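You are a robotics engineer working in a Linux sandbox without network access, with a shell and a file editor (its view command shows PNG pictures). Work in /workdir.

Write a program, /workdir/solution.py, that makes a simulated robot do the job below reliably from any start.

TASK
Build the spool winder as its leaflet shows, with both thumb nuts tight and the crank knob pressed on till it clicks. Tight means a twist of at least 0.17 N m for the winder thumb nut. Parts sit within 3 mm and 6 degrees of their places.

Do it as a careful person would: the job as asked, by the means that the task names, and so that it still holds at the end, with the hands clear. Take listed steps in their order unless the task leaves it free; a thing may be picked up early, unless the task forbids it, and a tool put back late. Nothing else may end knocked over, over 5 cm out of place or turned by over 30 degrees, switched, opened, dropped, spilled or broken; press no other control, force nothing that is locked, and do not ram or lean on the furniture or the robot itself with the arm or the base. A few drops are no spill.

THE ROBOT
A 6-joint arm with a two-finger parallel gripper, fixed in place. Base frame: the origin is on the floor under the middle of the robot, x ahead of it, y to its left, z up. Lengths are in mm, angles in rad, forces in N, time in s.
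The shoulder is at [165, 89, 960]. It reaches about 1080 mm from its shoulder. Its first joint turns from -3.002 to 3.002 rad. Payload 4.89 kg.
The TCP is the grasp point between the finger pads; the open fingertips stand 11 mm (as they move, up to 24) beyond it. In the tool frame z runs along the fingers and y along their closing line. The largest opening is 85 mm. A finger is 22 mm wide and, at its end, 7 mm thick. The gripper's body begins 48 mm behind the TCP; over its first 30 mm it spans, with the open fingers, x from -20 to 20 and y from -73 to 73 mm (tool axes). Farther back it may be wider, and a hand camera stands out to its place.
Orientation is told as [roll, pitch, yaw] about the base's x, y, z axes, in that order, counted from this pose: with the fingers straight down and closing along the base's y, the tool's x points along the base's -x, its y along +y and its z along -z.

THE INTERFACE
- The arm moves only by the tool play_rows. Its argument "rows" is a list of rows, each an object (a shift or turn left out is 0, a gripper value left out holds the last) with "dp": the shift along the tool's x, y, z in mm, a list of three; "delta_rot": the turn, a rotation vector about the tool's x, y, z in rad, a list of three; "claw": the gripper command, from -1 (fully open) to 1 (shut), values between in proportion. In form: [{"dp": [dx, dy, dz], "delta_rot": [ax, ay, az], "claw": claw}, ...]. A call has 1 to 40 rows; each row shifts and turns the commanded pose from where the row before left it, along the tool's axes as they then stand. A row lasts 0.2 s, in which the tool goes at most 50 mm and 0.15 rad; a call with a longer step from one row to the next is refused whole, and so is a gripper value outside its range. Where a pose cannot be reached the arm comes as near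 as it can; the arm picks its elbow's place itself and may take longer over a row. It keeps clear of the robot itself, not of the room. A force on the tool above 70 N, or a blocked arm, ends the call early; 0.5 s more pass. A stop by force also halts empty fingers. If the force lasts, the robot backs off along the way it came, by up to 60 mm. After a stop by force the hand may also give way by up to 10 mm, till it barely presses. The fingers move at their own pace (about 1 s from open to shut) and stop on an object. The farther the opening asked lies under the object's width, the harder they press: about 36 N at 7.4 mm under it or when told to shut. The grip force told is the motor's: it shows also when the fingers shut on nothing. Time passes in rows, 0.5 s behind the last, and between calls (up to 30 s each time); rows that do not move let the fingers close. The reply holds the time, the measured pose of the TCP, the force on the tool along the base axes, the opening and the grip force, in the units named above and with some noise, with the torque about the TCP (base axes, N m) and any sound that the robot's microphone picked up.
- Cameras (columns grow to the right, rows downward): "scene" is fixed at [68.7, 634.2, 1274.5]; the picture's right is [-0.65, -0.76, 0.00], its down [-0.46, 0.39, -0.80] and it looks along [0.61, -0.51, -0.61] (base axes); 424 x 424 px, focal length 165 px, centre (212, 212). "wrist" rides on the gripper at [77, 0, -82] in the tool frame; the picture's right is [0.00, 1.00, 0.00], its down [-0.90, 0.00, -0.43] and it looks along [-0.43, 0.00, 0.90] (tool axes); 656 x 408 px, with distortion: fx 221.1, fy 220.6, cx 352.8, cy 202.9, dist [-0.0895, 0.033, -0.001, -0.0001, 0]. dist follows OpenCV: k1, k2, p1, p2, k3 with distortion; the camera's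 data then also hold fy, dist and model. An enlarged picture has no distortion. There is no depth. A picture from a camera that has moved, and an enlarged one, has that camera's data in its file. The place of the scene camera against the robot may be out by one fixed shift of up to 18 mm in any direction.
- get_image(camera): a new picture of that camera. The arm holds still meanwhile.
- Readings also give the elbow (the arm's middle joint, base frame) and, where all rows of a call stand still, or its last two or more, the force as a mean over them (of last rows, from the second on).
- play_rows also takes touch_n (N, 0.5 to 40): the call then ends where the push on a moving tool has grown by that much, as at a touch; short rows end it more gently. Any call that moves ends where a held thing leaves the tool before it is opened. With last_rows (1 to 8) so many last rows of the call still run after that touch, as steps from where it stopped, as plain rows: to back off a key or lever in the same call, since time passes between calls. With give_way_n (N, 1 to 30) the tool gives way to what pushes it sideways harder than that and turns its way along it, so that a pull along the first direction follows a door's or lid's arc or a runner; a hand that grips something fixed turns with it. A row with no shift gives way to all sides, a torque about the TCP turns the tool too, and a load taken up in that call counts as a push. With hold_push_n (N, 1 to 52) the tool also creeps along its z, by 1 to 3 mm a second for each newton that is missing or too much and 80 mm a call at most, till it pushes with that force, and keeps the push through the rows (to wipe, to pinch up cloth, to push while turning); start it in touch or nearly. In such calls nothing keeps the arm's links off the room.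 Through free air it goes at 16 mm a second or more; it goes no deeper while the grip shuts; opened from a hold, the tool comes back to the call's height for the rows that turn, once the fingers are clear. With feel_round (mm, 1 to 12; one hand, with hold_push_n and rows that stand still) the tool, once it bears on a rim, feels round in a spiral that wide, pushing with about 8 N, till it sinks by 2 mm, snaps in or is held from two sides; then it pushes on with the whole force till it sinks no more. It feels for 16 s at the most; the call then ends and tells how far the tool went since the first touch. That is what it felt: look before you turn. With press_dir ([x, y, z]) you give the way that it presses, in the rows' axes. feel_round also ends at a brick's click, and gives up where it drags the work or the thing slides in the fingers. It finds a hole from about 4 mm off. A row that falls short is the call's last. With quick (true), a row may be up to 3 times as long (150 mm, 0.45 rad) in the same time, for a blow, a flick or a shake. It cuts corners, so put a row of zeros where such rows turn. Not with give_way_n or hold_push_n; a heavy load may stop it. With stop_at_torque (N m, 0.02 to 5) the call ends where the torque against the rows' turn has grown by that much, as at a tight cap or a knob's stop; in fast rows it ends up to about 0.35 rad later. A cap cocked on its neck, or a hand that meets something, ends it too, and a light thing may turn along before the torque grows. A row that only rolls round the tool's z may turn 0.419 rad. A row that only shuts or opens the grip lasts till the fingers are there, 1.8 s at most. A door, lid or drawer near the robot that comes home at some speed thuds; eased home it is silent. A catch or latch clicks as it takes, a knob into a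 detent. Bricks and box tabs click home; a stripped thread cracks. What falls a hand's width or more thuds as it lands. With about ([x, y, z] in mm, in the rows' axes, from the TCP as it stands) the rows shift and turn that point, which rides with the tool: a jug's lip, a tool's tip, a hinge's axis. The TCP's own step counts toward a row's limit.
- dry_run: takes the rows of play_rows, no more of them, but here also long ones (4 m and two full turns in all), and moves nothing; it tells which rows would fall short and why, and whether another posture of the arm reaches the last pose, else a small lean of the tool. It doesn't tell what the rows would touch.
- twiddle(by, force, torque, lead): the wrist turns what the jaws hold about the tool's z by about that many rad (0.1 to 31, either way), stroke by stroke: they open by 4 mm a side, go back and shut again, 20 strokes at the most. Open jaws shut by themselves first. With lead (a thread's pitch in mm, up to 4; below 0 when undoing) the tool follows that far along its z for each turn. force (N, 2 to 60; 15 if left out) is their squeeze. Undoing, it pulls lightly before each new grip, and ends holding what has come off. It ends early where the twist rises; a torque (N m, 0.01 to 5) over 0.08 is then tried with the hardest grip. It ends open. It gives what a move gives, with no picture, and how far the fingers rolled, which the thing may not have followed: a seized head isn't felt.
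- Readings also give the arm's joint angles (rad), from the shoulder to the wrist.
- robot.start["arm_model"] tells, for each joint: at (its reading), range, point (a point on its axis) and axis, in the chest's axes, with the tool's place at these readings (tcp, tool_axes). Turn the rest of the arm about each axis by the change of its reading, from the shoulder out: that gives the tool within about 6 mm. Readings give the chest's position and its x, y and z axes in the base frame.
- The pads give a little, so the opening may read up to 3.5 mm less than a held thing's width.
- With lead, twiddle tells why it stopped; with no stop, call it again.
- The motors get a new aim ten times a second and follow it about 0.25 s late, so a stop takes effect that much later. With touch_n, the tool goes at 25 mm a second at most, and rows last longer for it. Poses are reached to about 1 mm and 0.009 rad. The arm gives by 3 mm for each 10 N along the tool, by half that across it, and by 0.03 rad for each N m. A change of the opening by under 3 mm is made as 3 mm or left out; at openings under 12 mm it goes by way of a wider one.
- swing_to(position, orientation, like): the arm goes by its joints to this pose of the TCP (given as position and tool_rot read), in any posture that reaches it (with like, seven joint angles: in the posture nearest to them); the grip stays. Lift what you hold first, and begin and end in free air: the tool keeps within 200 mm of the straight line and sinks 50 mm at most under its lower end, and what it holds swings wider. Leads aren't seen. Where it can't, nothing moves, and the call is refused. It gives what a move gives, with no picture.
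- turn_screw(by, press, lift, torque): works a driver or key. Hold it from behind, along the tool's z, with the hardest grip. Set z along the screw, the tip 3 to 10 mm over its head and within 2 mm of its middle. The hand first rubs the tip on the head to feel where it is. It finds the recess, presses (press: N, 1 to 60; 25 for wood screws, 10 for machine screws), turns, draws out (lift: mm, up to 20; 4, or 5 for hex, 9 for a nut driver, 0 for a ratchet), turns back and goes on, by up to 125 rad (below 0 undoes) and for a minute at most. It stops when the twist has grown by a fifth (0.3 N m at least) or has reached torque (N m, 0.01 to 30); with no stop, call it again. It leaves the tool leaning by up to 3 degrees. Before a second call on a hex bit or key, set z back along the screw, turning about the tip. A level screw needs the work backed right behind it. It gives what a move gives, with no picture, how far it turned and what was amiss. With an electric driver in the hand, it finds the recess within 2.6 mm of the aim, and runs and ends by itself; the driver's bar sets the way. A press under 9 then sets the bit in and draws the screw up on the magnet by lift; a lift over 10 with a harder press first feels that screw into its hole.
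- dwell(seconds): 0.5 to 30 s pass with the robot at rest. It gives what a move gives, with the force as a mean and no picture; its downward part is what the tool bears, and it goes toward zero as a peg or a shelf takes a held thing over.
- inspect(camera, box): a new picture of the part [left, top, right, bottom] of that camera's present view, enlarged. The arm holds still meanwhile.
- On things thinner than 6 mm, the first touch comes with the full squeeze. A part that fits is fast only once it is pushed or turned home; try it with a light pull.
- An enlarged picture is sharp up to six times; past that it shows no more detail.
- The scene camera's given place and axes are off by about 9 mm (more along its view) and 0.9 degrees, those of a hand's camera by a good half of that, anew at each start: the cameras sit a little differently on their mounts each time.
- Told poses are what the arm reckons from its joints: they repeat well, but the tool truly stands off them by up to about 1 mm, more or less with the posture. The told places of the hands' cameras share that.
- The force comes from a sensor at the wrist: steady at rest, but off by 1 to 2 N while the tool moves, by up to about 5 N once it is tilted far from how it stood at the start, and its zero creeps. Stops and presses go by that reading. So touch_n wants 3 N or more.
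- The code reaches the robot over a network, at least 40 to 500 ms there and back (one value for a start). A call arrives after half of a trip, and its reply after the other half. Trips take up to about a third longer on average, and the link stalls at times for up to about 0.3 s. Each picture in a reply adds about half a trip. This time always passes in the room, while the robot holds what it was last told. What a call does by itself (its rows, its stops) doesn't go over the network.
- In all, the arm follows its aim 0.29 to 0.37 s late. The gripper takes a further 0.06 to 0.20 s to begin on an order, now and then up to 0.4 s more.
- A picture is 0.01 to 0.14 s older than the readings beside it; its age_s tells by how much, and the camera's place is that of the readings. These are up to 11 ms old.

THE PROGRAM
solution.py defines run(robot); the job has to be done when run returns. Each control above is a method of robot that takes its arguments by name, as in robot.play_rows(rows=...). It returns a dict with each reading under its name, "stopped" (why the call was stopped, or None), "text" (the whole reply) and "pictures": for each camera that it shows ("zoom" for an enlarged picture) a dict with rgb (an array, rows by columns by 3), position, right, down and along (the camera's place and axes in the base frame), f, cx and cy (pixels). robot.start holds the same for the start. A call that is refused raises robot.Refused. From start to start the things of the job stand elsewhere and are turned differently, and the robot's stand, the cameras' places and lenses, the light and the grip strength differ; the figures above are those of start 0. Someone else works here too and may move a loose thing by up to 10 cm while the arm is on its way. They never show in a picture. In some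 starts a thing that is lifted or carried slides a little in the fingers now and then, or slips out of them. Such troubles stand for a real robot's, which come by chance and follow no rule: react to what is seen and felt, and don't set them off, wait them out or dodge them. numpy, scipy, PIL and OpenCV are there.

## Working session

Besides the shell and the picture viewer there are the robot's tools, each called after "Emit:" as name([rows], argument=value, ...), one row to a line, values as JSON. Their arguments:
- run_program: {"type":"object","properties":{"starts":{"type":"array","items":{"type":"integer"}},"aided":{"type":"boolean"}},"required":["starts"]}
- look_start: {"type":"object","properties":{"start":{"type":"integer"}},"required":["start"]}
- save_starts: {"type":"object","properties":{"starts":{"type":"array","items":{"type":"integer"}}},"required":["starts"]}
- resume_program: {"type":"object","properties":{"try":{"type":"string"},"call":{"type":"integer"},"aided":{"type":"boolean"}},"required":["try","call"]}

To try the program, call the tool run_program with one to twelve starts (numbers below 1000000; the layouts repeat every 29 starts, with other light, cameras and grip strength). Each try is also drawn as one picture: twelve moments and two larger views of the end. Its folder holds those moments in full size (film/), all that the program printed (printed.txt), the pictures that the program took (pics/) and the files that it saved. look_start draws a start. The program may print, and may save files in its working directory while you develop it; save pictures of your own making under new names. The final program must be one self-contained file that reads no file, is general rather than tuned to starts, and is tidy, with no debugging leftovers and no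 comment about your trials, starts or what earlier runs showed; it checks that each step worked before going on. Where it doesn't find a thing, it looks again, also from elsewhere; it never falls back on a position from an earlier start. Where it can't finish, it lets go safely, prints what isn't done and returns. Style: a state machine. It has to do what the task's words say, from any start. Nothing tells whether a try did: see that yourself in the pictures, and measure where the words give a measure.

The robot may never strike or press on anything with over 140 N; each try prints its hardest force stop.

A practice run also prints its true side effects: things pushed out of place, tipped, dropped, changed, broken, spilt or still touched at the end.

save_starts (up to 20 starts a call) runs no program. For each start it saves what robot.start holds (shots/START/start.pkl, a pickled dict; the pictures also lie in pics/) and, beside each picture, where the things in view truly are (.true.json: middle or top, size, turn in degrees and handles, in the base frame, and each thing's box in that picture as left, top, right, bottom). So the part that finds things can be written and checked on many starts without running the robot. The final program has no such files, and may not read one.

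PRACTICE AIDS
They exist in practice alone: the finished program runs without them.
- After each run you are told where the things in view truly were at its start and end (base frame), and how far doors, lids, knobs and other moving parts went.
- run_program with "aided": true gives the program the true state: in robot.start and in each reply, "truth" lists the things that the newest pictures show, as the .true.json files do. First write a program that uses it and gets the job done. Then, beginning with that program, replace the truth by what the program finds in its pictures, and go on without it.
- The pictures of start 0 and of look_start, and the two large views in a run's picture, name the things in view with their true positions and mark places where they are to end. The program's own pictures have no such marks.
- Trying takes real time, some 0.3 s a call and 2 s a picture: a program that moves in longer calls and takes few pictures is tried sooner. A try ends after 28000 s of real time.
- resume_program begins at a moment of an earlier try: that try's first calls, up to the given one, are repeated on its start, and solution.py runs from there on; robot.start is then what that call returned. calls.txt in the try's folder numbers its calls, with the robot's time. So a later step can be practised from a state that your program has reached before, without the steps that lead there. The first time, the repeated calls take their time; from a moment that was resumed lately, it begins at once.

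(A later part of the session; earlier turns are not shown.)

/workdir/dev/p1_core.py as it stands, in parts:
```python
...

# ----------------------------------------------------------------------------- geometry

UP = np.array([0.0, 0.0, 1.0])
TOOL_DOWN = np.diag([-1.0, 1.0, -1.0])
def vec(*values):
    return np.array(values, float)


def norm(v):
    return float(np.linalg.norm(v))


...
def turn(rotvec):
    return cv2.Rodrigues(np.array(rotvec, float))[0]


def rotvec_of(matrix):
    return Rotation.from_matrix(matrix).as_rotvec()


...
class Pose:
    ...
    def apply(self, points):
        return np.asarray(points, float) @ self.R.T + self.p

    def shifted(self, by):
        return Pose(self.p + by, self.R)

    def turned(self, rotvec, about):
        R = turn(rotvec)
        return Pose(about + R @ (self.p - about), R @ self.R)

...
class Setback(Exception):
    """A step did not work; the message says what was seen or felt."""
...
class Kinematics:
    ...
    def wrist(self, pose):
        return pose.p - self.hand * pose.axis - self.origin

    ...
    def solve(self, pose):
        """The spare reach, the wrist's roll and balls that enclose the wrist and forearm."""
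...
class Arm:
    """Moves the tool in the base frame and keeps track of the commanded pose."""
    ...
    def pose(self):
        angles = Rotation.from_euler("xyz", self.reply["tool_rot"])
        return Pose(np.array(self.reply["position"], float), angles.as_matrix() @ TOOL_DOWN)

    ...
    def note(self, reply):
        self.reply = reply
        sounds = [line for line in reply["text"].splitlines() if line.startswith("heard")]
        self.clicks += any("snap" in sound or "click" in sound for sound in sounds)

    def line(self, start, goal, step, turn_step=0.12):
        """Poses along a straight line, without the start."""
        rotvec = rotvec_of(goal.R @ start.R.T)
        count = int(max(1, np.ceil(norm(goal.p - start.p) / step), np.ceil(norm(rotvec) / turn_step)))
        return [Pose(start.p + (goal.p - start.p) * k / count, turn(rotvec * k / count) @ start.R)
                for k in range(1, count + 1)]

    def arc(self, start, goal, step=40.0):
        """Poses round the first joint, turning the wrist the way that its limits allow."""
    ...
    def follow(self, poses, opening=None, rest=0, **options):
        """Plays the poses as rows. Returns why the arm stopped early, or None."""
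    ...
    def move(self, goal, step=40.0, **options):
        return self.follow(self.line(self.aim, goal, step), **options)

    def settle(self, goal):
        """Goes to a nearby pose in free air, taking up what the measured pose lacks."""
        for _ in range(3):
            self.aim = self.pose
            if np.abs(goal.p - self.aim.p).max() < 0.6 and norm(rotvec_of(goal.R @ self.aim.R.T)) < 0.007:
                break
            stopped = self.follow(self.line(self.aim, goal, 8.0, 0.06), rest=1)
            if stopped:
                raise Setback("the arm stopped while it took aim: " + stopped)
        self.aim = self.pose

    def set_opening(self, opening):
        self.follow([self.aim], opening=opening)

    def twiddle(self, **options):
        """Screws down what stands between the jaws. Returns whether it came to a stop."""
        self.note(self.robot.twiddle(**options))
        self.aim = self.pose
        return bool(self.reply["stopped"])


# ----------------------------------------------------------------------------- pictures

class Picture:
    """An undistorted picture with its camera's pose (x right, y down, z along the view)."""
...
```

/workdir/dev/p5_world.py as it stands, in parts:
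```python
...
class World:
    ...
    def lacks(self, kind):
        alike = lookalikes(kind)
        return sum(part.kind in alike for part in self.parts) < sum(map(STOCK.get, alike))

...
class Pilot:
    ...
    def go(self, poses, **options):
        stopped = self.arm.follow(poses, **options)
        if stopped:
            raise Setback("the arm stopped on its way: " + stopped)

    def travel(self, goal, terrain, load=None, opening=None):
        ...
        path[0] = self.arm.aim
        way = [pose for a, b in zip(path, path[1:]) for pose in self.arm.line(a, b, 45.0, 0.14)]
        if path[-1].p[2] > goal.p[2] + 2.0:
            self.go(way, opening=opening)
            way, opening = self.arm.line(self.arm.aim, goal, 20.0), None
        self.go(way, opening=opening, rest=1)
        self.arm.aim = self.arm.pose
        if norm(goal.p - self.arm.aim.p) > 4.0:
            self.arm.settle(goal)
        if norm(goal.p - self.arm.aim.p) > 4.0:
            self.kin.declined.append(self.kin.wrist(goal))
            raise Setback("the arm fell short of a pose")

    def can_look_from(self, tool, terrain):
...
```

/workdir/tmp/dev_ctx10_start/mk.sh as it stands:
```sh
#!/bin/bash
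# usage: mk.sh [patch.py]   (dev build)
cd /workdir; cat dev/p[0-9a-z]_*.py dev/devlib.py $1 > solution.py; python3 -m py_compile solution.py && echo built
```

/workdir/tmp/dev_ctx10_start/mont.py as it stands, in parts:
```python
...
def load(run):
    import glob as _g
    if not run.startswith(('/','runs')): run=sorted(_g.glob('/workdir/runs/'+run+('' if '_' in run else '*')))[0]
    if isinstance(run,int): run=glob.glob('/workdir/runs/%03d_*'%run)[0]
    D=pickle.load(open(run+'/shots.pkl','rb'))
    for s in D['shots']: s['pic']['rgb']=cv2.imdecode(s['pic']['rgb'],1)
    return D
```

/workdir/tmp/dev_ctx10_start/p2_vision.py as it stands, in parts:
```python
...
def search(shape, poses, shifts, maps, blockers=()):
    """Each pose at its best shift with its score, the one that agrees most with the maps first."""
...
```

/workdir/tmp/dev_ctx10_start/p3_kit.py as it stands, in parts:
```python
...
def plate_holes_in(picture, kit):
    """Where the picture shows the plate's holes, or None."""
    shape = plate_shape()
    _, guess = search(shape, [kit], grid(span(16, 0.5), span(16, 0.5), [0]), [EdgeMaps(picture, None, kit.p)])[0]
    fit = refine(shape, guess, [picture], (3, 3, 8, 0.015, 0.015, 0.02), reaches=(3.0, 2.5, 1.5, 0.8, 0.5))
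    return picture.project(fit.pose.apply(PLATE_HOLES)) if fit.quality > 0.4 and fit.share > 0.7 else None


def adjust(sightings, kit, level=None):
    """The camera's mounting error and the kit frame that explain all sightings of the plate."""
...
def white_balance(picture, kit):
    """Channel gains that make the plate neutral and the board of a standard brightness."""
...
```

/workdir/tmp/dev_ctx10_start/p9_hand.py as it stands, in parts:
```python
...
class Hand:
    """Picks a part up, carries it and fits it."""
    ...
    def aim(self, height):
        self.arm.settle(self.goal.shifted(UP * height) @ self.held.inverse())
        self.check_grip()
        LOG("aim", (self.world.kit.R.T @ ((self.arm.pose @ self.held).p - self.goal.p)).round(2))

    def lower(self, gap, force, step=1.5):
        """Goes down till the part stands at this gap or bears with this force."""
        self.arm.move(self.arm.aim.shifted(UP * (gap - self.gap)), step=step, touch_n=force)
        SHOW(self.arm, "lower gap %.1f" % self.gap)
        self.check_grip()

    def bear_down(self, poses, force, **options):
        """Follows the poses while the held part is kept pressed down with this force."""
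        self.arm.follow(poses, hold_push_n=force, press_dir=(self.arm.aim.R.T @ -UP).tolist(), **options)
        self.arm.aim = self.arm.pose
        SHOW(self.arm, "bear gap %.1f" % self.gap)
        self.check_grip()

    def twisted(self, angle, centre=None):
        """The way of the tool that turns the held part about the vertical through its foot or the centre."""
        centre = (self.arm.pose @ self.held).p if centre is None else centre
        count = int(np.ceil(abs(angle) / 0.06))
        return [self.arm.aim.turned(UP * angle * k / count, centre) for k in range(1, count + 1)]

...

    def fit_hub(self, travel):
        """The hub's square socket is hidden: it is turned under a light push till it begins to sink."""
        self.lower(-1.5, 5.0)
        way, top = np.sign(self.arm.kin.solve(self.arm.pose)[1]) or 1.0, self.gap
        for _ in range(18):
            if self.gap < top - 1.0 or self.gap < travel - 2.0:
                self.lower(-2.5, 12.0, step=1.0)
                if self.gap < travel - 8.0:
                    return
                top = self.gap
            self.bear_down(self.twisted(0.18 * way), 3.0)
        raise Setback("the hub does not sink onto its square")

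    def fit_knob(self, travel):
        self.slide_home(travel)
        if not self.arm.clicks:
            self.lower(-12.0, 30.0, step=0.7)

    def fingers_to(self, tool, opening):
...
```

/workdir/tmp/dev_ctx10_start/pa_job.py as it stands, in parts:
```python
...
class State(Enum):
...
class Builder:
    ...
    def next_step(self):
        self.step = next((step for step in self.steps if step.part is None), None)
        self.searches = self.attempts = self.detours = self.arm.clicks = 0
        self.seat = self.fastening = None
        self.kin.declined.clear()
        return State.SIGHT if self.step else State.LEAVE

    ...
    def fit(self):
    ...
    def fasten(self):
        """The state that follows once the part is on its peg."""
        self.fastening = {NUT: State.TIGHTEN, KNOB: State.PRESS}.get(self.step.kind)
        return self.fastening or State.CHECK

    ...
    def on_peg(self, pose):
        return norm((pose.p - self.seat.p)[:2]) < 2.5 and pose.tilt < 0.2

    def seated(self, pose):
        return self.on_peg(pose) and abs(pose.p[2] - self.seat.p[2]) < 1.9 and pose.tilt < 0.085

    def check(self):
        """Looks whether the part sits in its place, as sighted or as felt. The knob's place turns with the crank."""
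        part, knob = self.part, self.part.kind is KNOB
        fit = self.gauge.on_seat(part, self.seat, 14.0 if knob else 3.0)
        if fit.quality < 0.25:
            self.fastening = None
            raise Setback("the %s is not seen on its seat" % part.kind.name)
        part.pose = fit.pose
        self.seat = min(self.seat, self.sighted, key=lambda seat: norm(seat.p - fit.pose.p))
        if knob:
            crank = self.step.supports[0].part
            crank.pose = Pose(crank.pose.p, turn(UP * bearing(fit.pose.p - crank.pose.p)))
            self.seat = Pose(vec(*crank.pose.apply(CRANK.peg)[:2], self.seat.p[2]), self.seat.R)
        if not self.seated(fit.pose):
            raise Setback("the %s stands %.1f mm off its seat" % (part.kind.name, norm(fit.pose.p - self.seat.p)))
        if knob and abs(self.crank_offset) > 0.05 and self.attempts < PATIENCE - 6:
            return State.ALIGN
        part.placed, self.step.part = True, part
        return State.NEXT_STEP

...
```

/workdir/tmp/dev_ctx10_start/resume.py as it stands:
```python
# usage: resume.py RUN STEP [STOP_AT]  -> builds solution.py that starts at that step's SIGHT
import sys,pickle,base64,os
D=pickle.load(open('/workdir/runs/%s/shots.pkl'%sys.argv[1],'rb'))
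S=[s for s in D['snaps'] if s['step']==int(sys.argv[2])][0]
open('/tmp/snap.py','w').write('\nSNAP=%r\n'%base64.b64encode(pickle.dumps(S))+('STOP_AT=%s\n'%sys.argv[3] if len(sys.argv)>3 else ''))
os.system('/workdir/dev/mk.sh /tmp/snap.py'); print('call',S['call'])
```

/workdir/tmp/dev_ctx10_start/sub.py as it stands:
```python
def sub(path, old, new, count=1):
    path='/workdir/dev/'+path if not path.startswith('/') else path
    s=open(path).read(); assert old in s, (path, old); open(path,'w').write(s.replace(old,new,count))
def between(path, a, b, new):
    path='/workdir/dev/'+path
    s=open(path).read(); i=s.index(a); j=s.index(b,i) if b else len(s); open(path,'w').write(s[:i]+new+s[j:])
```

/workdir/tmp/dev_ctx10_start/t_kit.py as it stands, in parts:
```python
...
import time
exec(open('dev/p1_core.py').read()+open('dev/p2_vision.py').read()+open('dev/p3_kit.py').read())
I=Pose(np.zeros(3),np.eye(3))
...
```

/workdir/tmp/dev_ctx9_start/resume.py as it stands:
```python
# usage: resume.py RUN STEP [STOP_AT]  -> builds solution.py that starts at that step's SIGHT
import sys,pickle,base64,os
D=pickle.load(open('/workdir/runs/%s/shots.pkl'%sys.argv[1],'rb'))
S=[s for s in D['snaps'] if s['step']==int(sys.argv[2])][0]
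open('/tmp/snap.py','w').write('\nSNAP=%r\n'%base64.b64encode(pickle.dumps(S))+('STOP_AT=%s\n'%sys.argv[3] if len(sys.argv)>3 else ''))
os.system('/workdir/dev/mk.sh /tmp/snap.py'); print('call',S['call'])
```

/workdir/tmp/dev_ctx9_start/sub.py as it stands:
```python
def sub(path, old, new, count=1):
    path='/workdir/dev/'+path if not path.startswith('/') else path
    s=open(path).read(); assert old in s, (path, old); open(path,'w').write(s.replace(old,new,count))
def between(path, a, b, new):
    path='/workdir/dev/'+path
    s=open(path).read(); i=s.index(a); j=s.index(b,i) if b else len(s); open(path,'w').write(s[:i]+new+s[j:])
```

Emit:
resume_program(try="042_start65", call=850, aided=true)

```text
start 65: the program ran to its end; ended at 1784 s after 1 calls; force stops 0; side effects: none; picture: runs/046_start65/film.png
truly, at the start (base frame, mm): steel axle middle [725.0, 691.0, 776.0], turned 0.0 degrees; gear spacer middle [518.0, 503.0, 755.0], turned -9.0 degrees; bridge pillar middle [506.0, 409.0, 766.0], turned 35.0 degrees; bridge pillar middle [695.0, 656.0, 766.0], turned 49.0 degrees; crank gear middle [130.0, 621.0, 779.0], turned -90.0 degrees; double gear middle [4.0, 537.0, 765.0], turned 73.0 degrees; idler gear middle [155.0, 455.0, 759.0], turned 126.0 degrees; spindle gear middle [77.0, 434.0, 773.0], turned 101.0 degrees; gear bridge middle [392.0, 461.0, 764.0], turned 0.0 degrees; winder crank middle [538.0, 751.0, 754.0], turned -21.0 degrees; spool hub middle [649.0, 389.0, 780.0], turned -176.0 degrees; guide post middle [767.0, 691.0, 810.0], turned 0.0 degrees; guide roller middle [689.0, 603.0, 757.0], turned 6.0 degrees; winder thumb nut middle [591.0, 520.0, 756.0], turned -160.0 degrees; winder thumb nut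 middle [790.0, 402.0, 756.0], turned -92.0 degrees; crank knob middle [650.0, 787.0, 750.0], turned -165.0 degrees
truly, at the end (base frame, mm): steel axle middle [374.0, 586.0, 780.0], turned -1.0 degrees; steel axle middle [431.0, 586.0, 780.0], turned -11.0 degrees; gear spacer middle [474.0, 586.0, 771.0], turned -38.0 degrees; crank gear middle [317.0, 586.0, 795.0], turned -43.0 degrees; double gear middle [374.0, 585.0, 781.0], turned -56.0 degrees; idler gear middle [431.0, 586.0, 787.0], turned -107.0 degrees; spindle gear middle [475.0, 586.0, 801.0], turned -125.0 degrees; gear bridge middle [393.0, 585.0, 804.0], turned 0.0 degrees; winder crank middle [328.0, 598.0, 824.0], turned 46.0 degrees; spool hub middle [475.0, 586.0, 841.0], turned 147.0 degrees; guide post middle [387.0, 644.0, 812.0], turned 15.0 degrees; guide roller middle [690.0, 603.0, 757.0], turned 6.0 degrees; winder thumb nut middle [257.0, 586.0, 816.0], turned -166.0 degrees; crank knob middle [342.0, 614.0, 836.0], turned 130.0 degrees; winder base middle [394.0, 599.0, 786.0], turned 0.0 degrees; winder kit board middle [395.0, 556.0, 751.0], turned 0.0 degrees
steel axle [374.0, 586.0, 780.0] -1.0 tilt 0 [753.0, 807.0]
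steel axle [431.0, 586.0, 780.0] -11.0 tilt 0 [753.0, 807.0]
gear spacer [474.0, 586.0, 771.0] -38.0 tilt 0 [765.0, 777.0]
bridge pillar [257.0, 586.0, 782.0] 35.0 tilt 0 [765.0, 799.0]
bridge pillar [529.0, 585.0, 782.0] 34.0 tilt 0 [765.0, 799.0]
crank gear [317.0, 586.0, 795.0] -43.0 tilt 0 [765.0, 825.0]
double gear [374.0, 585.0, 781.0] -56.0 tilt 0 [765.0, 798.0]
idler gear [431.0, 586.0, 787.0] -107.0 tilt 0 [777.0, 798.0]
spindle gear [475.0, 586.0, 801.0] -125.0 tilt 0 [777.0, 825.0]
gear bridge [393.0, 585.0, 804.0] 0.0 tilt 0 [799.0, 809.0]
winder crank [328.0, 598.0, 824.0] 46.0 tilt 6 [807.0, 841.0]
spool hub [475.0, 586.0, 841.0] 147.0 tilt 0 [810.0, 872.0]
guide post [387.0, 644.0, 812.0] 15.0 tilt 0 [754.0, 870.0]
guide roller [690.0, 603.0, 757.0] 6.0 tilt 0 [749.0, 765.0]
winder thumb nut [257.0, 586.0, 816.0] -166.0 tilt 0 [809.0, 823.0]
winder thumb nut [529.0, 585.0, 816.0] -89.0 tilt 0 [809.0, 823.0]
```

```bash
cd /workdir; python3 - <<'E'
import glob,re
for f in sorted(glob.glob('runs/03[0-9]_*/log.txt')):
    t=open(f).read()
    m=re.search(r'== 16:SIGHT(.*?)== 17:SIGHT',t,re.S)
    if not m: continue
    seq=re.findall(r'(bear|lower) gap (-?[\d.]+)',m.group(1))
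    m2=re.search(r'== 18:SIGHT.*?spin (-?\d+)',t,re.S)
    m3=re.search(r'== 18:SIGHT(.*?)== 19:SIGHT',t,re.S)
    print(f.split('/')[1],' '.join((a[0] if a=='lower' else '')+b for a,b in seq),'| crank spin',m2 and m2.group(1), m3 and re.findall(r'swing (\S+)',m3.group(1)), m3 and re.findall(r'tilt (\d+\.\d)',m3.group(1)))
E
```

```text
033_start37 l13.2 13.0 12.6 11.5 l11.2 9.8 l-0.5 | crank spin -0 [] ['3.3']
033_start38 l14.4 14.4 14.5 14.4 13.2 l12.1 11.3 l-0.2 | crank spin -0 [] ['3.2']
033_start39 l-0.4 l-0.4 | crank spin 0 [] ['3.3']
033_start40 l14.1 14.0 14.0 14.1 14.1 13.5 11.3 l10.1 6.9 l-0.4 | crank spin -0 [] ['3.1']
033_start41 l-0.4 l-0.6 | crank spin -0 [] ['3.3']
033_start42 l14.8 14.7 14.7 14.6 14.6 13.9 9.3 l0.3 | crank spin -0 [] ['3.3']
033_start43 l12.3 l12.2 12.1 l12.1 12.0 l12.0 12.0 l12.0 12.0 l12.0 12.2 l12.1 12.5 l12.5 13.0 13.1 12.8 12.5 l12.3 11.9 l11.3 10.8 l-0.7 | crank spin -9 ['0.16'] ['3.1', '3.2']
033_start44 l12.3 l12.1 12.1 l12.0 12.0 l11.8 11.8 l11.5 11.4 l10.5 7.2 l-0.1 | crank spin 12 ['-0.20'] ['3.1', '3.2']
033_start45 l12.5 10.2 l-0.2 | crank spin 0 [] ['3.2']
033_start46 l12.0 l11.8 11.8 l11.7 11.8 l11.6 11.6 l11.4 11.5 l11.1 11.2 l-0.3 | crank spin 15 ['-0.32', '-0.08'] ['2.9', '2.9', '2.6']
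033_start47 l14.8 14.7 13.2 l-0.1 | crank spin 0 ['-0.09'] ['2.5', '2.8']
039_start25 l-0.1 l-0.2 | crank spin 0 ['-0.12'] ['2.8', '2.8']
039_start28 l13.0 12.4 11.1 l0.1 | crank spin 0 ['-0.11'] ['3.1', '3.3']
039_start36 l13.4 13.3 13.4 13.4 13.7 13.7 13.5 13.2 12.8 11.5 l0.2 | crank spin 4 ['-0.09'] ['2.9', '2.9']
```

```bash
cd /workdir; python3 - <<'E'
import sys; sys.path.insert(0,'dev')
from sub import *
between('p9_hand.py','    def fit_hub(self, travel):','    def fit_knob','''    def fit_hub(self, travel):
        """The hub's square socket is hidden: it is tried at one turn after another, and rocked at each.

        It is turned on in the air, since on the square it would wind the gears along.
        """
        way = np.sign(self.arm.kin.solve(self.arm.pose)[1]) or 1.0
        for _ in range(12):
            self.lower(-1.5, 5.0)
            if self.gap > travel - 8.0:
                self.bear_down([*self.twisted(0.12 * way), self.twisted(0.06 * way)[0], self.arm.aim], 4.0)
            self.lower(-2.5, 12.0, step=1.0)
            if self.gap < travel - 8.0:
                return
            self.pilot.go([self.arm.aim.shifted(UP * (travel + 2.0 - self.gap))])
            self.pilot.go(self.twisted(0.22 * way))
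        raise Setback("the hub does not sink onto its square")

''')
between('p1_core.py','    def settle(self, goal):','    def set_opening','''    def settle(self, goal):
        """Goes to a nearby pose in free air, taking up what the measured pose lacks."""
        def within(shift, angle):
            self.aim = self.pose
            return np.abs(goal.p - self.aim.p).max() < shift and norm(rotvec_of(goal.R @ self.aim.R.T)) < angle

        for _ in range(3):
            if within(0.6, 0.007):
                return
            stopped = self.follow(self.line(self.aim, goal, 8.0, 0.06), rest=1)
            if stopped:
                raise Setback("the arm stopped while it took aim: " + stopped)
        if not within(4.0, 0.06):
            self.kin.declined.append(self.kin.wrist(goal))
            raise Setback("the arm fell short of a pose")

''')
between('p1_core.py','    def twiddle(self, **options):','\n\n# ------','''    def twiddle(self, **options):
        """Screws down what stands between the jaws and rolls the open hand back. Returns whether it came to a stop."""
        start = self.aim
        self.note(self.robot.twiddle(**options))
        stopped, self.aim = bool(self.reply["stopped"]), self.pose
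        self.follow(self.arc(self.aim, Pose(self.aim.p, start.R)), rest=1)
        return stopped
''')
sub('p5_world.py','''            self.arm.settle(goal)
        if norm(goal.p - self.arm.aim.p) > 4.0:
            self.kin.declined.append(self.kin.wrist(goal))
            raise Setback("the arm fell short of a pose")
''','''            self.arm.settle(goal)
''')
E
python3 dev/resume.py 039_start36 16 16; cat >> solution.py <<'E'

def PATCH(b):
    rng = np.random.default_rng(1)
    def many(hand, travel):
        start = hand.arm.aim
        for k in range(12):
            LOG('TRY', k, 'travel %.1f' % travel)
            try: Hand.fit_hub(hand, travel)
            except Setback as e: LOG('FAILED', e)
            if k == 11: return
            hand.pilot.go(hand.arm.line(hand.arm.aim, hand.arm.aim.shifted(UP * (travel + 4 - hand.gap)), 3.0))
            c = hand.goal.p
            goal = start.turned(UP * rng.uniform(-0.8, 0.8), c).shifted(vec(*rng.normal(0, 0.35, 2), 0))
            hand.pilot.go(hand.arm.arc(hand.arm.aim, goal)); hand.arm.settle(goal)
    b.steps[16].fit = many
E
```

```text
built
call 619
```

Emit:
resume_program(try="039_start36", call=619, aided=true)

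```text
start 36: the program ran to its end; ended at 1910 s after 305 calls; force stops 0; side effects: none; picture: runs/047_start36/film.png
truly, at the start (base frame, mm): steel axle middle [599.0, 691.0, 776.0], turned 0.0 degrees; gear spacer middle [518.0, 503.0, 755.0], turned -9.0 degrees; bridge pillar middle [506.0, 409.0, 766.0], turned 35.0 degrees; crank gear middle [130.0, 621.0, 779.0], turned -90.0 degrees; double gear middle [4.0, 537.0, 765.0], turned 73.0 degrees; idler gear middle [155.0, 455.0, 759.0], turned 126.0 degrees; spindle gear middle [77.0, 434.0, 773.0], turned 101.0 degrees; gear bridge middle [392.0, 461.0, 764.0], turned 0.0 degrees; winder crank middle [538.0, 751.0, 754.0], turned -21.0 degrees; spool hub middle [649.0, 389.0, 780.0], turned -176.0 degrees; guide post middle [767.0, 691.0, 810.0], turned 0.0 degrees; guide roller middle [689.0, 603.0, 757.0], turned 6.0 degrees; winder thumb nut middle [591.0, 520.0, 756.0], turned -160.0 degrees; winder thumb nut middle [790.0, 402.0, 756.0], turned -92.0 degrees; crank knob middle [650.0, 787.0, 750.0], turned -165.0 degrees; winder kit board middle [394.0, 556.0, 751.0], turned 0.0 degrees
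truly, at the end (base frame, mm): steel axle middle [373.0, 586.0, 780.0], turned -1.0 degrees; steel axle middle [431.0, 586.0, 780.0], turned -12.0 degrees; crank gear middle [316.0, 586.0, 795.0], turned -84.0 degrees; double gear middle [373.0, 586.0, 781.0], turned 30.0 degrees; idler gear middle [430.0, 587.0, 787.0], turned 106.0 degrees; spindle gear middle [473.0, 586.0, 801.0], turned 20.0 degrees; gear bridge middle [392.0, 586.0, 804.0], turned 0.0 degrees; winder crank middle [332.0, 588.0, 824.0], turned 6.0 degrees; spool hub middle [472.0, 586.0, 841.0], turned -160.0 degrees; guide post middle [767.0, 691.0, 810.0], turned 0.0 degrees; guide roller middle [689.0, 603.0, 757.0], turned 6.0 degrees; winder thumb nut middle [256.0, 586.0, 816.0], turned -157.0 degrees; winder thumb nut middle [528.0, 586.0, 816.0], turned -86.0 degrees; crank knob middle [650.0, 787.0, 750.0], turned -165.0 degrees; winder base middle [393.0, 599.0, 786.0], turned 0.0 degrees; winder kit board middle [394.0, 556.0, 751.0], turned 0.0 degrees
Not done: guide post, crank knob, guide roller
calls 924 pics 8 clock 1909.8 real 644
```

```bash
cd /workdir; r=$(ls -d runs/*_start36 | tail -1); python3 - $r <<'E'
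import re,sys
t=open(sys.argv[1]+'/log.txt').read()
for blk in t.split('TRY')[1:]:
    print(blk.split('\n')[0], ' '.join(a[0]+b for a,b in re.findall(r'(bear|lower) gap (-?[\d.]+)',blk)), 'FAILED' in blk)
print(t[-600:])
E
```

```text
 0 travel 13.9 l13.4 b13.0 l13.0 l13.6 b13.5 l13.5 l14.1 b13.6 l13.7 l14.5 b14.4 l14.5 l13.0 b12.2 l12.0 l-0.1 l-0.3 False
 1 travel 13.9 l13.2 b12.8 l12.8 l13.7 b13.4 l13.5 l14.6 b14.4 l13.7 l14.4 b14.5 l14.7 l14.6 b14.5 l14.7 l14.5 b14.3 l14.5 l0.0 l-0.1 False
 2 travel 13.9 l13.4 b12.9 l12.9 l11.2 b3.8 l-0.2 False
 3 travel 13.9 l-0.3 l-0.4 False
 4 travel 13.9 l12.8 b12.3 l12.0 l13.2 b12.7 l12.7 l14.4 b14.3 l14.3 l14.4 b14.3 l14.4 l14.5 b14.4 l14.5 l14.4 b14.1 l14.2 l14.7 b14.5 l14.6 l14.6 b14.4 l14.5 l14.3 b14.2 l14.4 l14.4 b14.3 l14.4 l14.5 b14.4 l14.5 l14.3 b14.2 l14.2 True
 5 travel 13.9 l14.6 b14.5 l13.7 l14.3 b14.4 l14.3 l13.5 b13.2 l13.2 l12.2 b11.3 l10.2 l12.0 b11.0 l-0.3 False
 6 travel 13.9 l14.4 b13.6 l13.5 l12.8 b12.4 l12.3 l-0.3 l-0.3 False
 7 travel 13.9 l14.3 b14.3 l14.3 l14.2 b14.0 l14.1 l14.3 b14.1 l14.2 l11.6 b9.3 l-0.2 False
 8 travel 13.9 l13.5 b13.1 l13.1 l11.9 b11.2 l10.9 l11.7 b9.2 l-0.3 False
 9 travel 13.9 l13.6 b13.4 l13.4 l12.8 b12.3 l12.1 l-0.2 l-0.2 False
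 10 travel 13.9 l13.3 b13.0 l13.3 l12.6 b11.9 l11.7 l-0.3 l-0.3 False
 11 travel 13.9 l14.4 b14.3 l14.3 l14.1 b14.0 l14.0 l14.1 b14.0 l14.1 l-0.4 l-0.4 False
 [-0.04, -0.15, 0.03] op 51.4 t 1888.9 
   lower gap 14.1 F [-0.1  0.3  1.1] T [-0.13, -0.06, 0.01] op 51.4 t 1891.3 stopped in row 9: the force on the tool changed by as much as was asked; the commanded pose now lies on the row's line, as far along as the tool got
   lower gap -0.4 F [0.1 0.8 3.1] T [-0.1, -0.16, 0.0] op 51.4 t 1896.9 
   lower gap -0.4 F [-0.3 -0.7  6.8] T [-0.03, -0.11, 0.01] op 51.4 t 1898.3 
on seat q 0.62 [ 0.8  -0.46  0.18] tilt 0.6
== 16:LEAVE spool hub call 923 clock 1908.1 real 644
Not done: guide post, crank knob, guide roller
calls 924 pics 8 clock 1909.8 real 644
```

```bash
cd /workdir; python3 - <<'E'
import sys; sys.path.insert(0,'dev')
from sub import *
between('p9_hand.py','    def fit_hub(self, travel):','    def fit_knob','''    def fit_hub(self, travel):
        """The hub's square socket is hidden: it is turned to and fro under a light push till it begins to sink."""
        self.lower(-1.5, 5.0)
        way, top = np.sign(self.arm.kin.solve(self.arm.pose)[1]) or 1.0, self.gap
        for angle in [0.18] * 10 + [-0.18] * 12 + [0.18] * 2:
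            if self.gap < top - 1.0 or self.gap < travel - 2.0:
                self.lower(-2.5, 12.0, step=1.0)
                if self.gap < travel - 8.0:
                    return
                top = self.gap
            self.bear_down(self.twisted(angle * way), 3.0)
        raise Setback("the hub does not sink onto its square")

''')
E
python3 dev/resume.py 039_start36 16 16; cat >> solution.py <<'E'

def PATCH(b):
    rng = np.random.default_rng(1)
    def many(hand, travel):
        start = hand.arm.aim
        for k in range(16):
            LOG('TRY', k, 'travel %.1f' % travel)
            try: Hand.fit_hub(hand, travel)
            except Setback as e: LOG('FAILED', e)
            r = b.robot.get_image(camera='wrist'); LOG('crank', [(t['yaw'], t['tilt']) for t in r['truth'] if t['name'] == 'winder crank'])
            if k == 15: return
            hand.pilot.go(hand.arm.line(hand.arm.aim, hand.arm.aim.shifted(UP * (travel + 4 - hand.gap)), 3.0))
            c = hand.goal.p
            goal = start.turned(UP * rng.uniform(-0.8, 0.8), c).shifted(vec(*rng.normal(0, 0.35, 2), 0))
            hand.pilot.go(hand.arm.arc(hand.arm.aim, goal)); hand.arm.settle(goal)
    b.steps[16].fit = many
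E
```

```text
built
call 619
```

Emit:
resume_program(try="039_start36", call=619, aided=true)

```text
start 36: the program ran to its end; ended at 1694 s after 177 calls; force stops 0; side effects: none; picture: runs/048_start36/film.png
truly, at the start (base frame, mm): steel axle middle [599.0, 691.0, 776.0], turned 0.0 degrees; gear spacer middle [518.0, 503.0, 755.0], turned -9.0 degrees; bridge pillar middle [506.0, 409.0, 766.0], turned 35.0 degrees; crank gear middle [130.0, 621.0, 779.0], turned -90.0 degrees; double gear middle [4.0, 537.0, 765.0], turned 73.0 degrees; idler gear middle [155.0, 455.0, 759.0], turned 126.0 degrees; spindle gear middle [77.0, 434.0, 773.0], turned 101.0 degrees; gear bridge middle [392.0, 461.0, 764.0], turned 0.0 degrees; winder crank middle [538.0, 751.0, 754.0], turned -21.0 degrees; spool hub middle [649.0, 389.0, 780.0], turned -176.0 degrees; guide post middle [767.0, 691.0, 810.0], turned 0.0 degrees; guide roller middle [689.0, 603.0, 757.0], turned 6.0 degrees; winder thumb nut middle [591.0, 520.0, 756.0], turned -160.0 degrees; winder thumb nut middle [790.0, 402.0, 756.0], turned -92.0 degrees; crank knob middle [650.0, 787.0, 750.0], turned -165.0 degrees; winder kit board middle [394.0, 556.0, 751.0], turned 0.0 degrees
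truly, at the end (base frame, mm): steel axle middle [373.0, 586.0, 780.0], turned -3.0 degrees; steel axle middle [430.0, 586.0, 780.0], turned -11.0 degrees; crank gear middle [316.0, 586.0, 795.0], turned -82.0 degrees; double gear middle [373.0, 586.0, 781.0], turned 23.0 degrees; idler gear middle [430.0, 585.0, 787.0], turned 113.0 degrees; spindle gear middle [473.0, 586.0, 801.0], turned 18.0 degrees; gear bridge middle [392.0, 586.0, 804.0], turned 0.0 degrees; winder crank middle [332.0, 588.0, 824.0], turned 8.0 degrees; spool hub middle [473.0, 586.0, 841.0], turned -163.0 degrees; guide post middle [767.0, 691.0, 810.0], turned 0.0 degrees; guide roller middle [689.0, 603.0, 757.0], turned 6.0 degrees; winder thumb nut middle [256.0, 586.0, 816.0], turned -157.0 degrees; winder thumb nut middle [528.0, 586.0, 816.0], turned -86.0 degrees; crank knob middle [650.0, 787.0, 750.0], turned -165.0 degrees; winder base middle [393.0, 599.0, 786.0], turned 0.0 degrees; winder kit board middle [394.0, 556.0, 751.0], turned 0.0 degrees
Not done: guide post, crank knob, guide roller
calls 796 pics 8 clock 1694.3 real 313
```

```bash
cd /workdir; r=$(ls -d runs/*_start36 | tail -1); cat > dev/hublog.py <<'E'
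import re,sys
t=open(sys.argv[1]+'/log.txt').read()
for blk in t.split('TRY')[1:]:
    print(blk.split()[0], ' '.join((a[0] if a=='lower' else '')+b for a,b in re.findall(r'(bear|lower) gap (-?[\d.]+)',blk)), 'FAILED'*('FAILED' in blk), re.findall(r'crank (\[.*\])',blk))
print(t[-250:])
E
python3 dev/hublog.py $r
```

```text
0 l13.4 13.3 13.5 13.7 13.7 13.5 12.7 12.0 l11.8 9.7 l0.1  ['[(2.0, 3)]']
1 l11.7 l11.4 11.4 l-0.3  ['[(6.0, 3)]']
2 l14.6 14.4 14.6 14.4 14.4 12.8 l-0.2  ['[(7.0, 3)]']
3 l14.7 14.6 14.6 14.5 12.0 l-0.1  ['[(8.0, 3)]']
4 l13.5 13.0 11.8 l11.7 9.6 l-0.3  ['[(8.0, 3)]']
5 l-0.1 l-0.1  ['[(8.0, 3)]']
6 l11.7 l11.4 11.2 l-0.1  ['[(8.0, 3)]']
7 l13.2 12.8 11.9 l11.7 9.3 l-0.3  ['[(8.0, 3)]']
8 l13.2 12.2 l12.1 10.0 l-0.2  ['[(8.0, 3)]']
9 l14.5 14.3 14.5 14.5 12.4 l0.1  ['[(8.0, 3)]']
10 l12.8 11.8 l11.4 9.1 l-0.3  ['[(8.0, 3)]']
11 l14.6 13.2 l13.0 12.0 l11.8 10.0 l-0.2  ['[(8.0, 3)]']
12 l12.5 11.1 l-0.2  ['[(8.0, 3)]']
13 l11.1 l-0.3  ['[(8.0, 3)]']
14 l12.0 l11.9 9.9 l-0.1  ['[(8.0, 3)]']
15 l13.3 12.4 l12.2 11.0 l-0.3  ['[(8.0, 3)]']
 -0.3  5.5] T [-0.16, -0.06, 0.02] op 51.4 t 1682.8 
crank [(8.0, 3)]
on seat q 0.62 [0.56 0.04 0.19] tilt 0.6
== 16:LEAVE spool hub call 795 clock 1692.7 real 313
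Not done: guide post, crank knob, guide roller
calls 796 pics 8 clock 1694.3 real 313
```

```bash
cd /workdir; awk '$1>=700 && $1<=735 {if(p!="")printf "%s:%.1f%s ", $1,$2-p,($4=="inspect"?"I":""); p=$2}' runs/042_start65/calls.txt; echo; sed -n 95,133p dev/p3_kit.py; python3 - <<'E'
import pickle
s=pickle.load(open('/workdir/shots/65/start.pkl','rb')); print(s.keys(), s['chest position'])
E
```

```text
701:3.2 702:1.1 703:0.1I 704:1.5 705:1.2 706:2.1 707:1.4 708:1.4 709:1.3 710:1.4 711:1.4 712:1.4 713:1.3 714:1.4 715:1.4 716:1.3 717:1.4 718:1.4 719:1.4 720:1.3 721:1.4 722:1.4 723:1.3 724:1.0 725:1.2 726:4.7 727:1.2 728:8.0 729:1.3 730:1.6 731:1.2 732:3.4 733:0.1I 734:4.2 735:0.1I 


def plate_holes_in(picture, kit):
    """Where the picture shows the plate's holes, or None."""
    shape = plate_shape()
    _, guess = search(shape, [kit], grid(span(16, 0.5), span(16, 0.5), [0]), [EdgeMaps(picture, None, kit.p)])[0]
    fit = refine(shape, guess, [picture], (3, 3, 8, 0.015, 0.015, 0.02), reaches=(3.0, 2.5, 1.5, 0.8, 0.5))
    return picture.project(fit.pose.apply(PLATE_HOLES)) if fit.quality > 0.4 and fit.share > 0.7 else None


def adjust(sightings, kit, level=None):
    """The camera's mounting error and the kit frame that explain all sightings of the plate."""
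    def unpack(x):
        place = kit.p + x[6:9] if level is None else vec(*(kit.p + x[6:9])[:2], level)
        return Pose(x[:3], turn(x[3:6])), Pose(place, turn(UP * x[9]) @ kit.R)

    def misses(x):
        mount, frame = unpack(x)
        parts = [x[:3] / 200, x[3:6], x[8:9] / 1000]
        for picture, pixels in sightings:
            picture.camera = picture.told @ mount
            parts.append((picture.project(frame.apply(PLATE_HOLES)) - pixels).ravel() / picture.scale_at(frame.p))
        return np.concatenate(parts)

    result = least_squares(misses, np.zeros(10), x_scale=[1, 1, 1, .005, .005, .005, 1, 1, 1, .005],
                           loss="soft_l1", f_scale=0.3)
    return (*unpack(result.x), float(np.sqrt(np.mean(result.fun ** 2))))


def white_balance(picture, kit):
    """Channel gains that make the plate neutral and the board of a standard brightness."""
    def median(x, y, z):
        return np.median(sample(picture.smooth, picture.project(kit.apply(grid(x, y, [z])))[None])[0], axis=0)

    plate = median(span(110, 5), 20 + span(12, 4), 0.0)
    wood = median(span(140, 5), -75 + span(12, 4), -16.0)
    gains = plate.mean() / plate * vec(0.965, 0.995, 1.04)
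    return gains * 175.0 / (wood * gains).max()
dict_keys(['stopped', 'text', 'clock', 'position', 'tool_rot', 'force', 'ft_torque', 'opening', 'finger_force', 'joint angles', 'elbow', 'chest position', 'chest axes', 'pictures', 'arm_model']) [0.1, 0.0, 960.0]
```

```bash
cd /workdir; cat > /tmp/probe.py <<'E'

def run(robot):
    arm = Arm.__new__(Arm); arm.robot = robot; arm.reply = robot.start; arm.aim = arm.pose; arm.clicks = 0
    def look():
        r = robot.get_image(camera='wrist')
        d = {t['name']: t for t in r['truth']}
        print([(n, d[n]['centre'], d[n]['yaw'], d[n]['tilt']) for n in ('spool hub', 'spindle gear', 'winder crank') if n in d], arm.pose.p, arm.reply['joint angles'][-1])
        return d
    d = look(); z0 = arm.pose.p[2]
    hub = np.array(d['spool hub']['centre']); off = (hub - arm.pose.p) * vec(1, 1, 0)
    off = arm.pose.R.T @ (off if norm(off) > 2 else 0 * off)
    way = -np.sign(d['winder crank']['yaw']) * -1
    for k in range(8):
        c = arm.pose.apply(off)
        arm.follow([arm.aim.turned(UP * 0.06 * j * way, c) for j in (1, 2, 3)], hold_push_n=3.0, press_dir=[0, 0, 1.0]); arm.aim = arm.pose
        print(k, 'dz %.1f' % (arm.pose.p[2] - z0))
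        if arm.pose.p[2] - z0 < -1.0:
            arm.move(arm.aim.shifted(-UP * 14), step=1.0, touch_n=12.0); print('  lower dz %.1f' % (arm.pose.p[2] - z0))
            if arm.pose.p[2] - z0 < -8: break
    look()
E
cat dev/p1_core.py /tmp/probe.py > solution.py
```

```text
(no output)
```

Emit:
resume_program(try="042_start65", call=716, aided=true)

```text
start 65: the program ran to its end; ended at 1537 s after 4 calls; force stops 0; side effects: wd hub is still touched; picture: runs/049_start65/film.png
truly, at the start (base frame, mm): steel axle middle [725.0, 691.0, 776.0], turned 0.0 degrees; gear spacer middle [518.0, 503.0, 755.0], turned -9.0 degrees; bridge pillar middle [506.0, 409.0, 766.0], turned 35.0 degrees; bridge pillar middle [695.0, 656.0, 766.0], turned 49.0 degrees; crank gear middle [130.0, 621.0, 779.0], turned -90.0 degrees; double gear middle [4.0, 537.0, 765.0], turned 73.0 degrees; idler gear middle [155.0, 455.0, 759.0], turned 126.0 degrees; spindle gear middle [77.0, 434.0, 773.0], turned 101.0 degrees; gear bridge middle [392.0, 461.0, 764.0], turned 0.0 degrees; winder crank middle [538.0, 751.0, 754.0], turned -21.0 degrees; spool hub middle [649.0, 389.0, 780.0], turned -176.0 degrees; guide post middle [767.0, 691.0, 810.0], turned 0.0 degrees; guide roller middle [689.0, 603.0, 757.0], turned 6.0 degrees; winder thumb nut middle [591.0, 520.0, 756.0], turned -160.0 degrees; winder thumb nut middle [790.0, 402.0, 756.0], turned -92.0 degrees; crank knob middle [650.0, 787.0, 750.0], turned -165.0 degrees
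truly, at the end (base frame, mm): steel axle middle [374.0, 586.0, 780.0], turned -1.0 degrees; steel axle middle [431.0, 586.0, 780.0], turned -11.0 degrees; crank gear middle [317.0, 586.0, 795.0], turned -66.0 degrees; double gear middle [374.0, 585.0, 781.0], turned -13.0 degrees; idler gear middle [431.0, 586.0, 787.0], turned -179.0 degrees; spindle gear middle [475.0, 586.0, 801.0], turned -57.0 degrees; gear bridge middle [393.0, 585.0, 804.0], turned 0.0 degrees; winder crank middle [332.0, 593.0, 824.0], turned 24.0 degrees; spool hub middle [474.0, 586.0, 841.0], turned 121.0 degrees; guide post middle [768.0, 691.0, 810.0], turned 0.0 degrees; guide roller middle [690.0, 603.0, 757.0], turned 6.0 degrees; winder thumb nut middle [257.0, 586.0, 816.0], turned -166.0 degrees; crank knob middle [650.0, 787.0, 750.0], turned -165.0 degrees; winder base middle [394.0, 599.0, 786.0], turned 0.0 degrees; winder kit board middle [395.0, 556.0, 751.0], turned 0.0 degrees; towel middle [379.0, 837.0, 767.0], its own corners [[378.0, 777.0, 741.0], [449.0, 838.0, 759.0], [401.0, 774.0, 790.0], [256.0, 843.0, 741.0]], 22% lying open
[('spool hub', [475.0, 586.0, 853.0], 111.0, 1), ('spindle gear', [475.0, 586.0, 801.0], -57.0, 1), ('winder crank', [332.0, 593.0, 824.0], 24.0, 3)] [475.  585.9 871.9] 1.778
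0 dz -2.1
  lower dz -12.2
[('spool hub', [474.0, 586.0, 841.0], 121.0, 0), ('spindle gear', [475.0, 586.0, 801.0], -57.0, 0), ('winder crank', [332.0, 593.0, 824.0], 24.0, 3)] [474.6 585.8 859.7] 1.604
```

```bash
cd /workdir; python3 - <<'E'
import sys; sys.path.insert(0,'dev')
from sub import *
sub('pa_job.py','''        if not self.seated(fit.pose):
            raise Setback("the %s stands %.1f mm off its seat" % (part.kind.name, norm(fit.pose.p - self.seat.p)))
        if knob and abs(self.crank_offset) > 0.05 and self.attempts < PATIENCE - 6:
            return State.ALIGN
''','''            if self.on_peg(fit.pose) and abs(self.crank_offset) > 0.05 and self.attempts < PATIENCE - 6:
                return State.ALIGN
        if not self.seated(fit.pose):
            raise Setback("the %s stands %.1f mm and %.0f degrees off its seat"
                          % (part.kind.name, norm(fit.pose.p - self.seat.p), np.degrees(fit.pose.tilt)))
''')
E
cat > dev/snap_clean.py <<'E'
# usage: snap_clean.py CLEANRUN START DEVRUN STEP CALL -> /tmp/snap.py (parts from the dev run of the same layout, calibration from the clean run's pictures)
import sys,pickle,base64,json,re
exec(open('/workdir/dev/ov.py').read())
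from PIL import Image
run,start,devrun,step,call=sys.argv[1:6]
D=pickle.load(open('/workdir/runs/%s/shots.pkl'%devrun,'rb')); S=[s for s in D['snaps'] if s['step']==int(step)][0]
fs=sorted(glob.glob('/workdir/runs/%s/pics/*zoom.png'%run),key=lambda f:int(re.findall(r'/(\d+)_',f)[-1]))
def load(f,m=Pose(np.zeros(3),np.eye(3)),g=np.ones(3)):
    d=json.load(open(f[:-3]+'json')); d['rgb']=np.array(Image.open(f).convert('RGB')); return Picture(d,m,g,85)
kit=Pose(*S['kit']); gains=white_balance(load(fs[1]),kit)
sg=[(p,plate_holes_in(p,kit)) for p in (load(f,g=gains) for f in fs[2:9])]
m,kit2,r=adjust([s for s in sg if s[1] is not None],kit,kit.p[2]); print(len([s for s in sg if s[1] is not None]),m.p,kit2.p-kit.p,r)
st=pickle.load(open('/workdir/shots/%s/start.pkl'%start,'rb'))
S.update(call=int(call),m=(m.p,m.R),gains=gains,start={'arm_model':st['arm_model'],'chest position':st['chest position'],'pictures':{'wrist':{k:v for k,v in st['pictures']['wrist'].items() if k!='rgb'}}})
open('/tmp/snap.py','w').write('\nSNAP=%r\n'%base64.b64encode(pickle.dumps(S)))
E
python3 dev/snap_clean.py 042_start65 65 039_start36 18 850; cat >> /tmp/snap.py <<'E'

def PATCH(b):
    def first():
        b.next_step()
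        crank = b.steps[15].part; crank.pose = Pose(crank.pose.p, turn(UP * 0.8))
        b.part = next(p for p in b.world.parts if p.kind is KNOB)
        b.seat = b.sighted = b.part.pose = Pose(vec(*crank.pose.apply(CRANK.peg)[:2], b.world.kit.p[2] + 56.0), np.eye(3))
        b.arm.clicks = 1
        return b.fasten()
    b.find_kit = first
    check = b.check
    def checked():
        r = b.robot.get_image(camera='wrist'); print([(t['name'], t['centre'], t['yaw'], t['tilt'], t['foot_top_z']) for t in r['truth'] if t['name'] in ('winder crank', 'crank knob')])
        return check()
    b.check = checked
PATIENCE = 10
E
dev/mk.sh /tmp/snap.py
```

```text
6 [ 0.80592964  2.15103737 -0.21455041] [1.5547654  0.63805207 0.        ] 0.08599295871675527
built
```

Emit:
resume_program(try="042_start65", call=850, aided=true)

```text
start 65: the program ran to its end; ended at 1908 s after 58 calls; force stops 0; side effects: none; picture: runs/050_start65/film.png
truly, at the start (base frame, mm): steel axle middle [725.0, 691.0, 776.0], turned 0.0 degrees; gear spacer middle [518.0, 503.0, 755.0], turned -9.0 degrees; bridge pillar middle [506.0, 409.0, 766.0], turned 35.0 degrees; bridge pillar middle [695.0, 656.0, 766.0], turned 49.0 degrees; crank gear middle [130.0, 621.0, 779.0], turned -90.0 degrees; double gear middle [4.0, 537.0, 765.0], turned 73.0 degrees; idler gear middle [155.0, 455.0, 759.0], turned 126.0 degrees; spindle gear middle [77.0, 434.0, 773.0], turned 101.0 degrees; gear bridge middle [392.0, 461.0, 764.0], turned 0.0 degrees; winder crank middle [538.0, 751.0, 754.0], turned -21.0 degrees; spool hub middle [649.0, 389.0, 780.0], turned -176.0 degrees; guide post middle [767.0, 691.0, 810.0], turned 0.0 degrees; guide roller middle [689.0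, 603.0, 757.0], turned 6.0 degrees; winder thumb nut middle [591.0, 520.0, 756.0], turned -160.0 degrees; winder thumb nut middle [790.0, 402.0, 756.0], turned -92.0 degrees; crank knob middle [650.0, 787.0, 750.0], turned -165.0 degrees
truly, at the end (base frame, mm): steel axle middle [374.0, 586.0, 780.0], turned -1.0 degrees; steel axle middle [431.0, 586.0, 780.0], turned -11.0 degrees; bridge pillar middle [257.0, 586.0, 782.0], turned 35.0 degrees; crank gear middle [317.0, 586.0, 795.0], turned -43.0 degrees; double gear middle [374.0, 585.0, 781.0], turned -56.0 degrees; idler gear middle [431.0, 586.0, 787.0], turned -107.0 degrees; spindle gear middle [475.0, 586.0, 801.0], turned -125.0 degrees; gear bridge middle [393.0, 585.0, 804.0], turned 0.0 degrees; winder crank middle [328.0, 598.0, 824.0], turned 46.0 degrees; spool hub middle [475.0, 586.0, 841.0], turned 147.0 degrees; guide post middle [387.0, 644.0, 812.0], turned 15.0 degrees; winder thumb nut middle [257.0, 586.0, 816.0], turned -166.0 degrees; crank knob middle [342.0, 614.0, 836.0], turned 130.0 degrees; winder base middle [394.0, 599.0, 786.0], turned 0.0 degrees; winder kit board middle [395.0, 556.0, 751.0], turned 0.0 degrees; towel middle [379.0, 837.0, 767.0], its own corners [[378.0, 777.0, 741.0], [449.0, 838.0, 759.0], [401.0, 774.0, 790.0], [256.0, 843.0, 741.0]], 22% lying open
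[('winder crank', [328.0, 598.0, 824.0], 46.0, 6, [807.0, 841.0]), ('crank knob', [342.0, 614.0, 836.0], 130.0, 6, [819.0, 852.0])]
Setback in CHECK: the crank knob stands 2.9 mm and 6 degrees off its seat
[('winder crank', [328.0, 598.0, 824.0], 46.0, 6, [807.0, 841.0]), ('crank knob', [342.0, 614.0, 836.0], 130.0, 6, [819.0, 852.0])]
Setback in CHECK: the crank knob stands 2.8 mm and 5 degrees off its seat
[('winder crank', [328.0, 598.0, 824.0], 46.0, 6, [807.0, 841.0]), ('crank knob', [342.0, 614.0, 836.0], 130.0, 6, [819.0, 852.0])]
Setback in CHECK: the crank knob stands 2.7 mm and 6 degrees off its seat
[('winder crank', [328.0, 598.0, 824.0], 46.0, 6, [807.0, 841.0]), ('crank knob', [342.0, 614.0, 836.0], 130.0, 6, [819.0, 852.0])]
Setback in CHECK: the crank knob stands 2.9 mm and 5 degrees off its seat
[('winder crank', [328.0, 598.0, 824.0], 46.0, 6, [807.0, 841.0]), ('crank knob', [342.0, 614.0, 836.0], 130.0, 6, [819.0, 852.0])]
Setback in CHECK: the crank knob stands 2.8 mm and 5 degrees off its seat
[('winder crank', [328.0, 598.0, 824.0], 46.0, 6, [807.0, 841.0]), ('crank knob', [342.0, 614.0, 836.0], 130.0, 6, [819.0, 852.0])]
Setback in CHECK: the crank knob stands 2.9 mm and 6 degrees off its seat
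[('winder crank', [328.0, 598.0, 824.0], 46.0, 6, [807.0, 841.0]), ('crank knob', [342.0, 614.0, 836.0], 130.0, 6, [819.0, 852.0])]
Setback in CHECK: the crank knob is not seen on its seat
Traceback (most recent call last):
  File "solution.py", line 2699, in run
    b.run()
    ~~~~~^^
  File "solution.py", line 2269, in run
    state = getattr(self, state.name.lower())()
  File "solution.py", line 2445, in plan
    self.grasp = self.plan_fitting(planner)
                 ~~~~~~~~~~~~~~~~~^^^^^^^^^
  File "solution.py", line 2439, in plan_fitting
    drops = [drop for drop in (4.0, 9.0, 15.0) if drop < self.travel - 8.0 and kind in (SPACER, PILLAR, ROLLER)]
                                                         ~~~~~~~~~~~~^~~~~
TypeError: unsupported operand type(s) for -: 'NoneType' and 'float'

calls 908 pics 25 clock 1907.9 real 48
```

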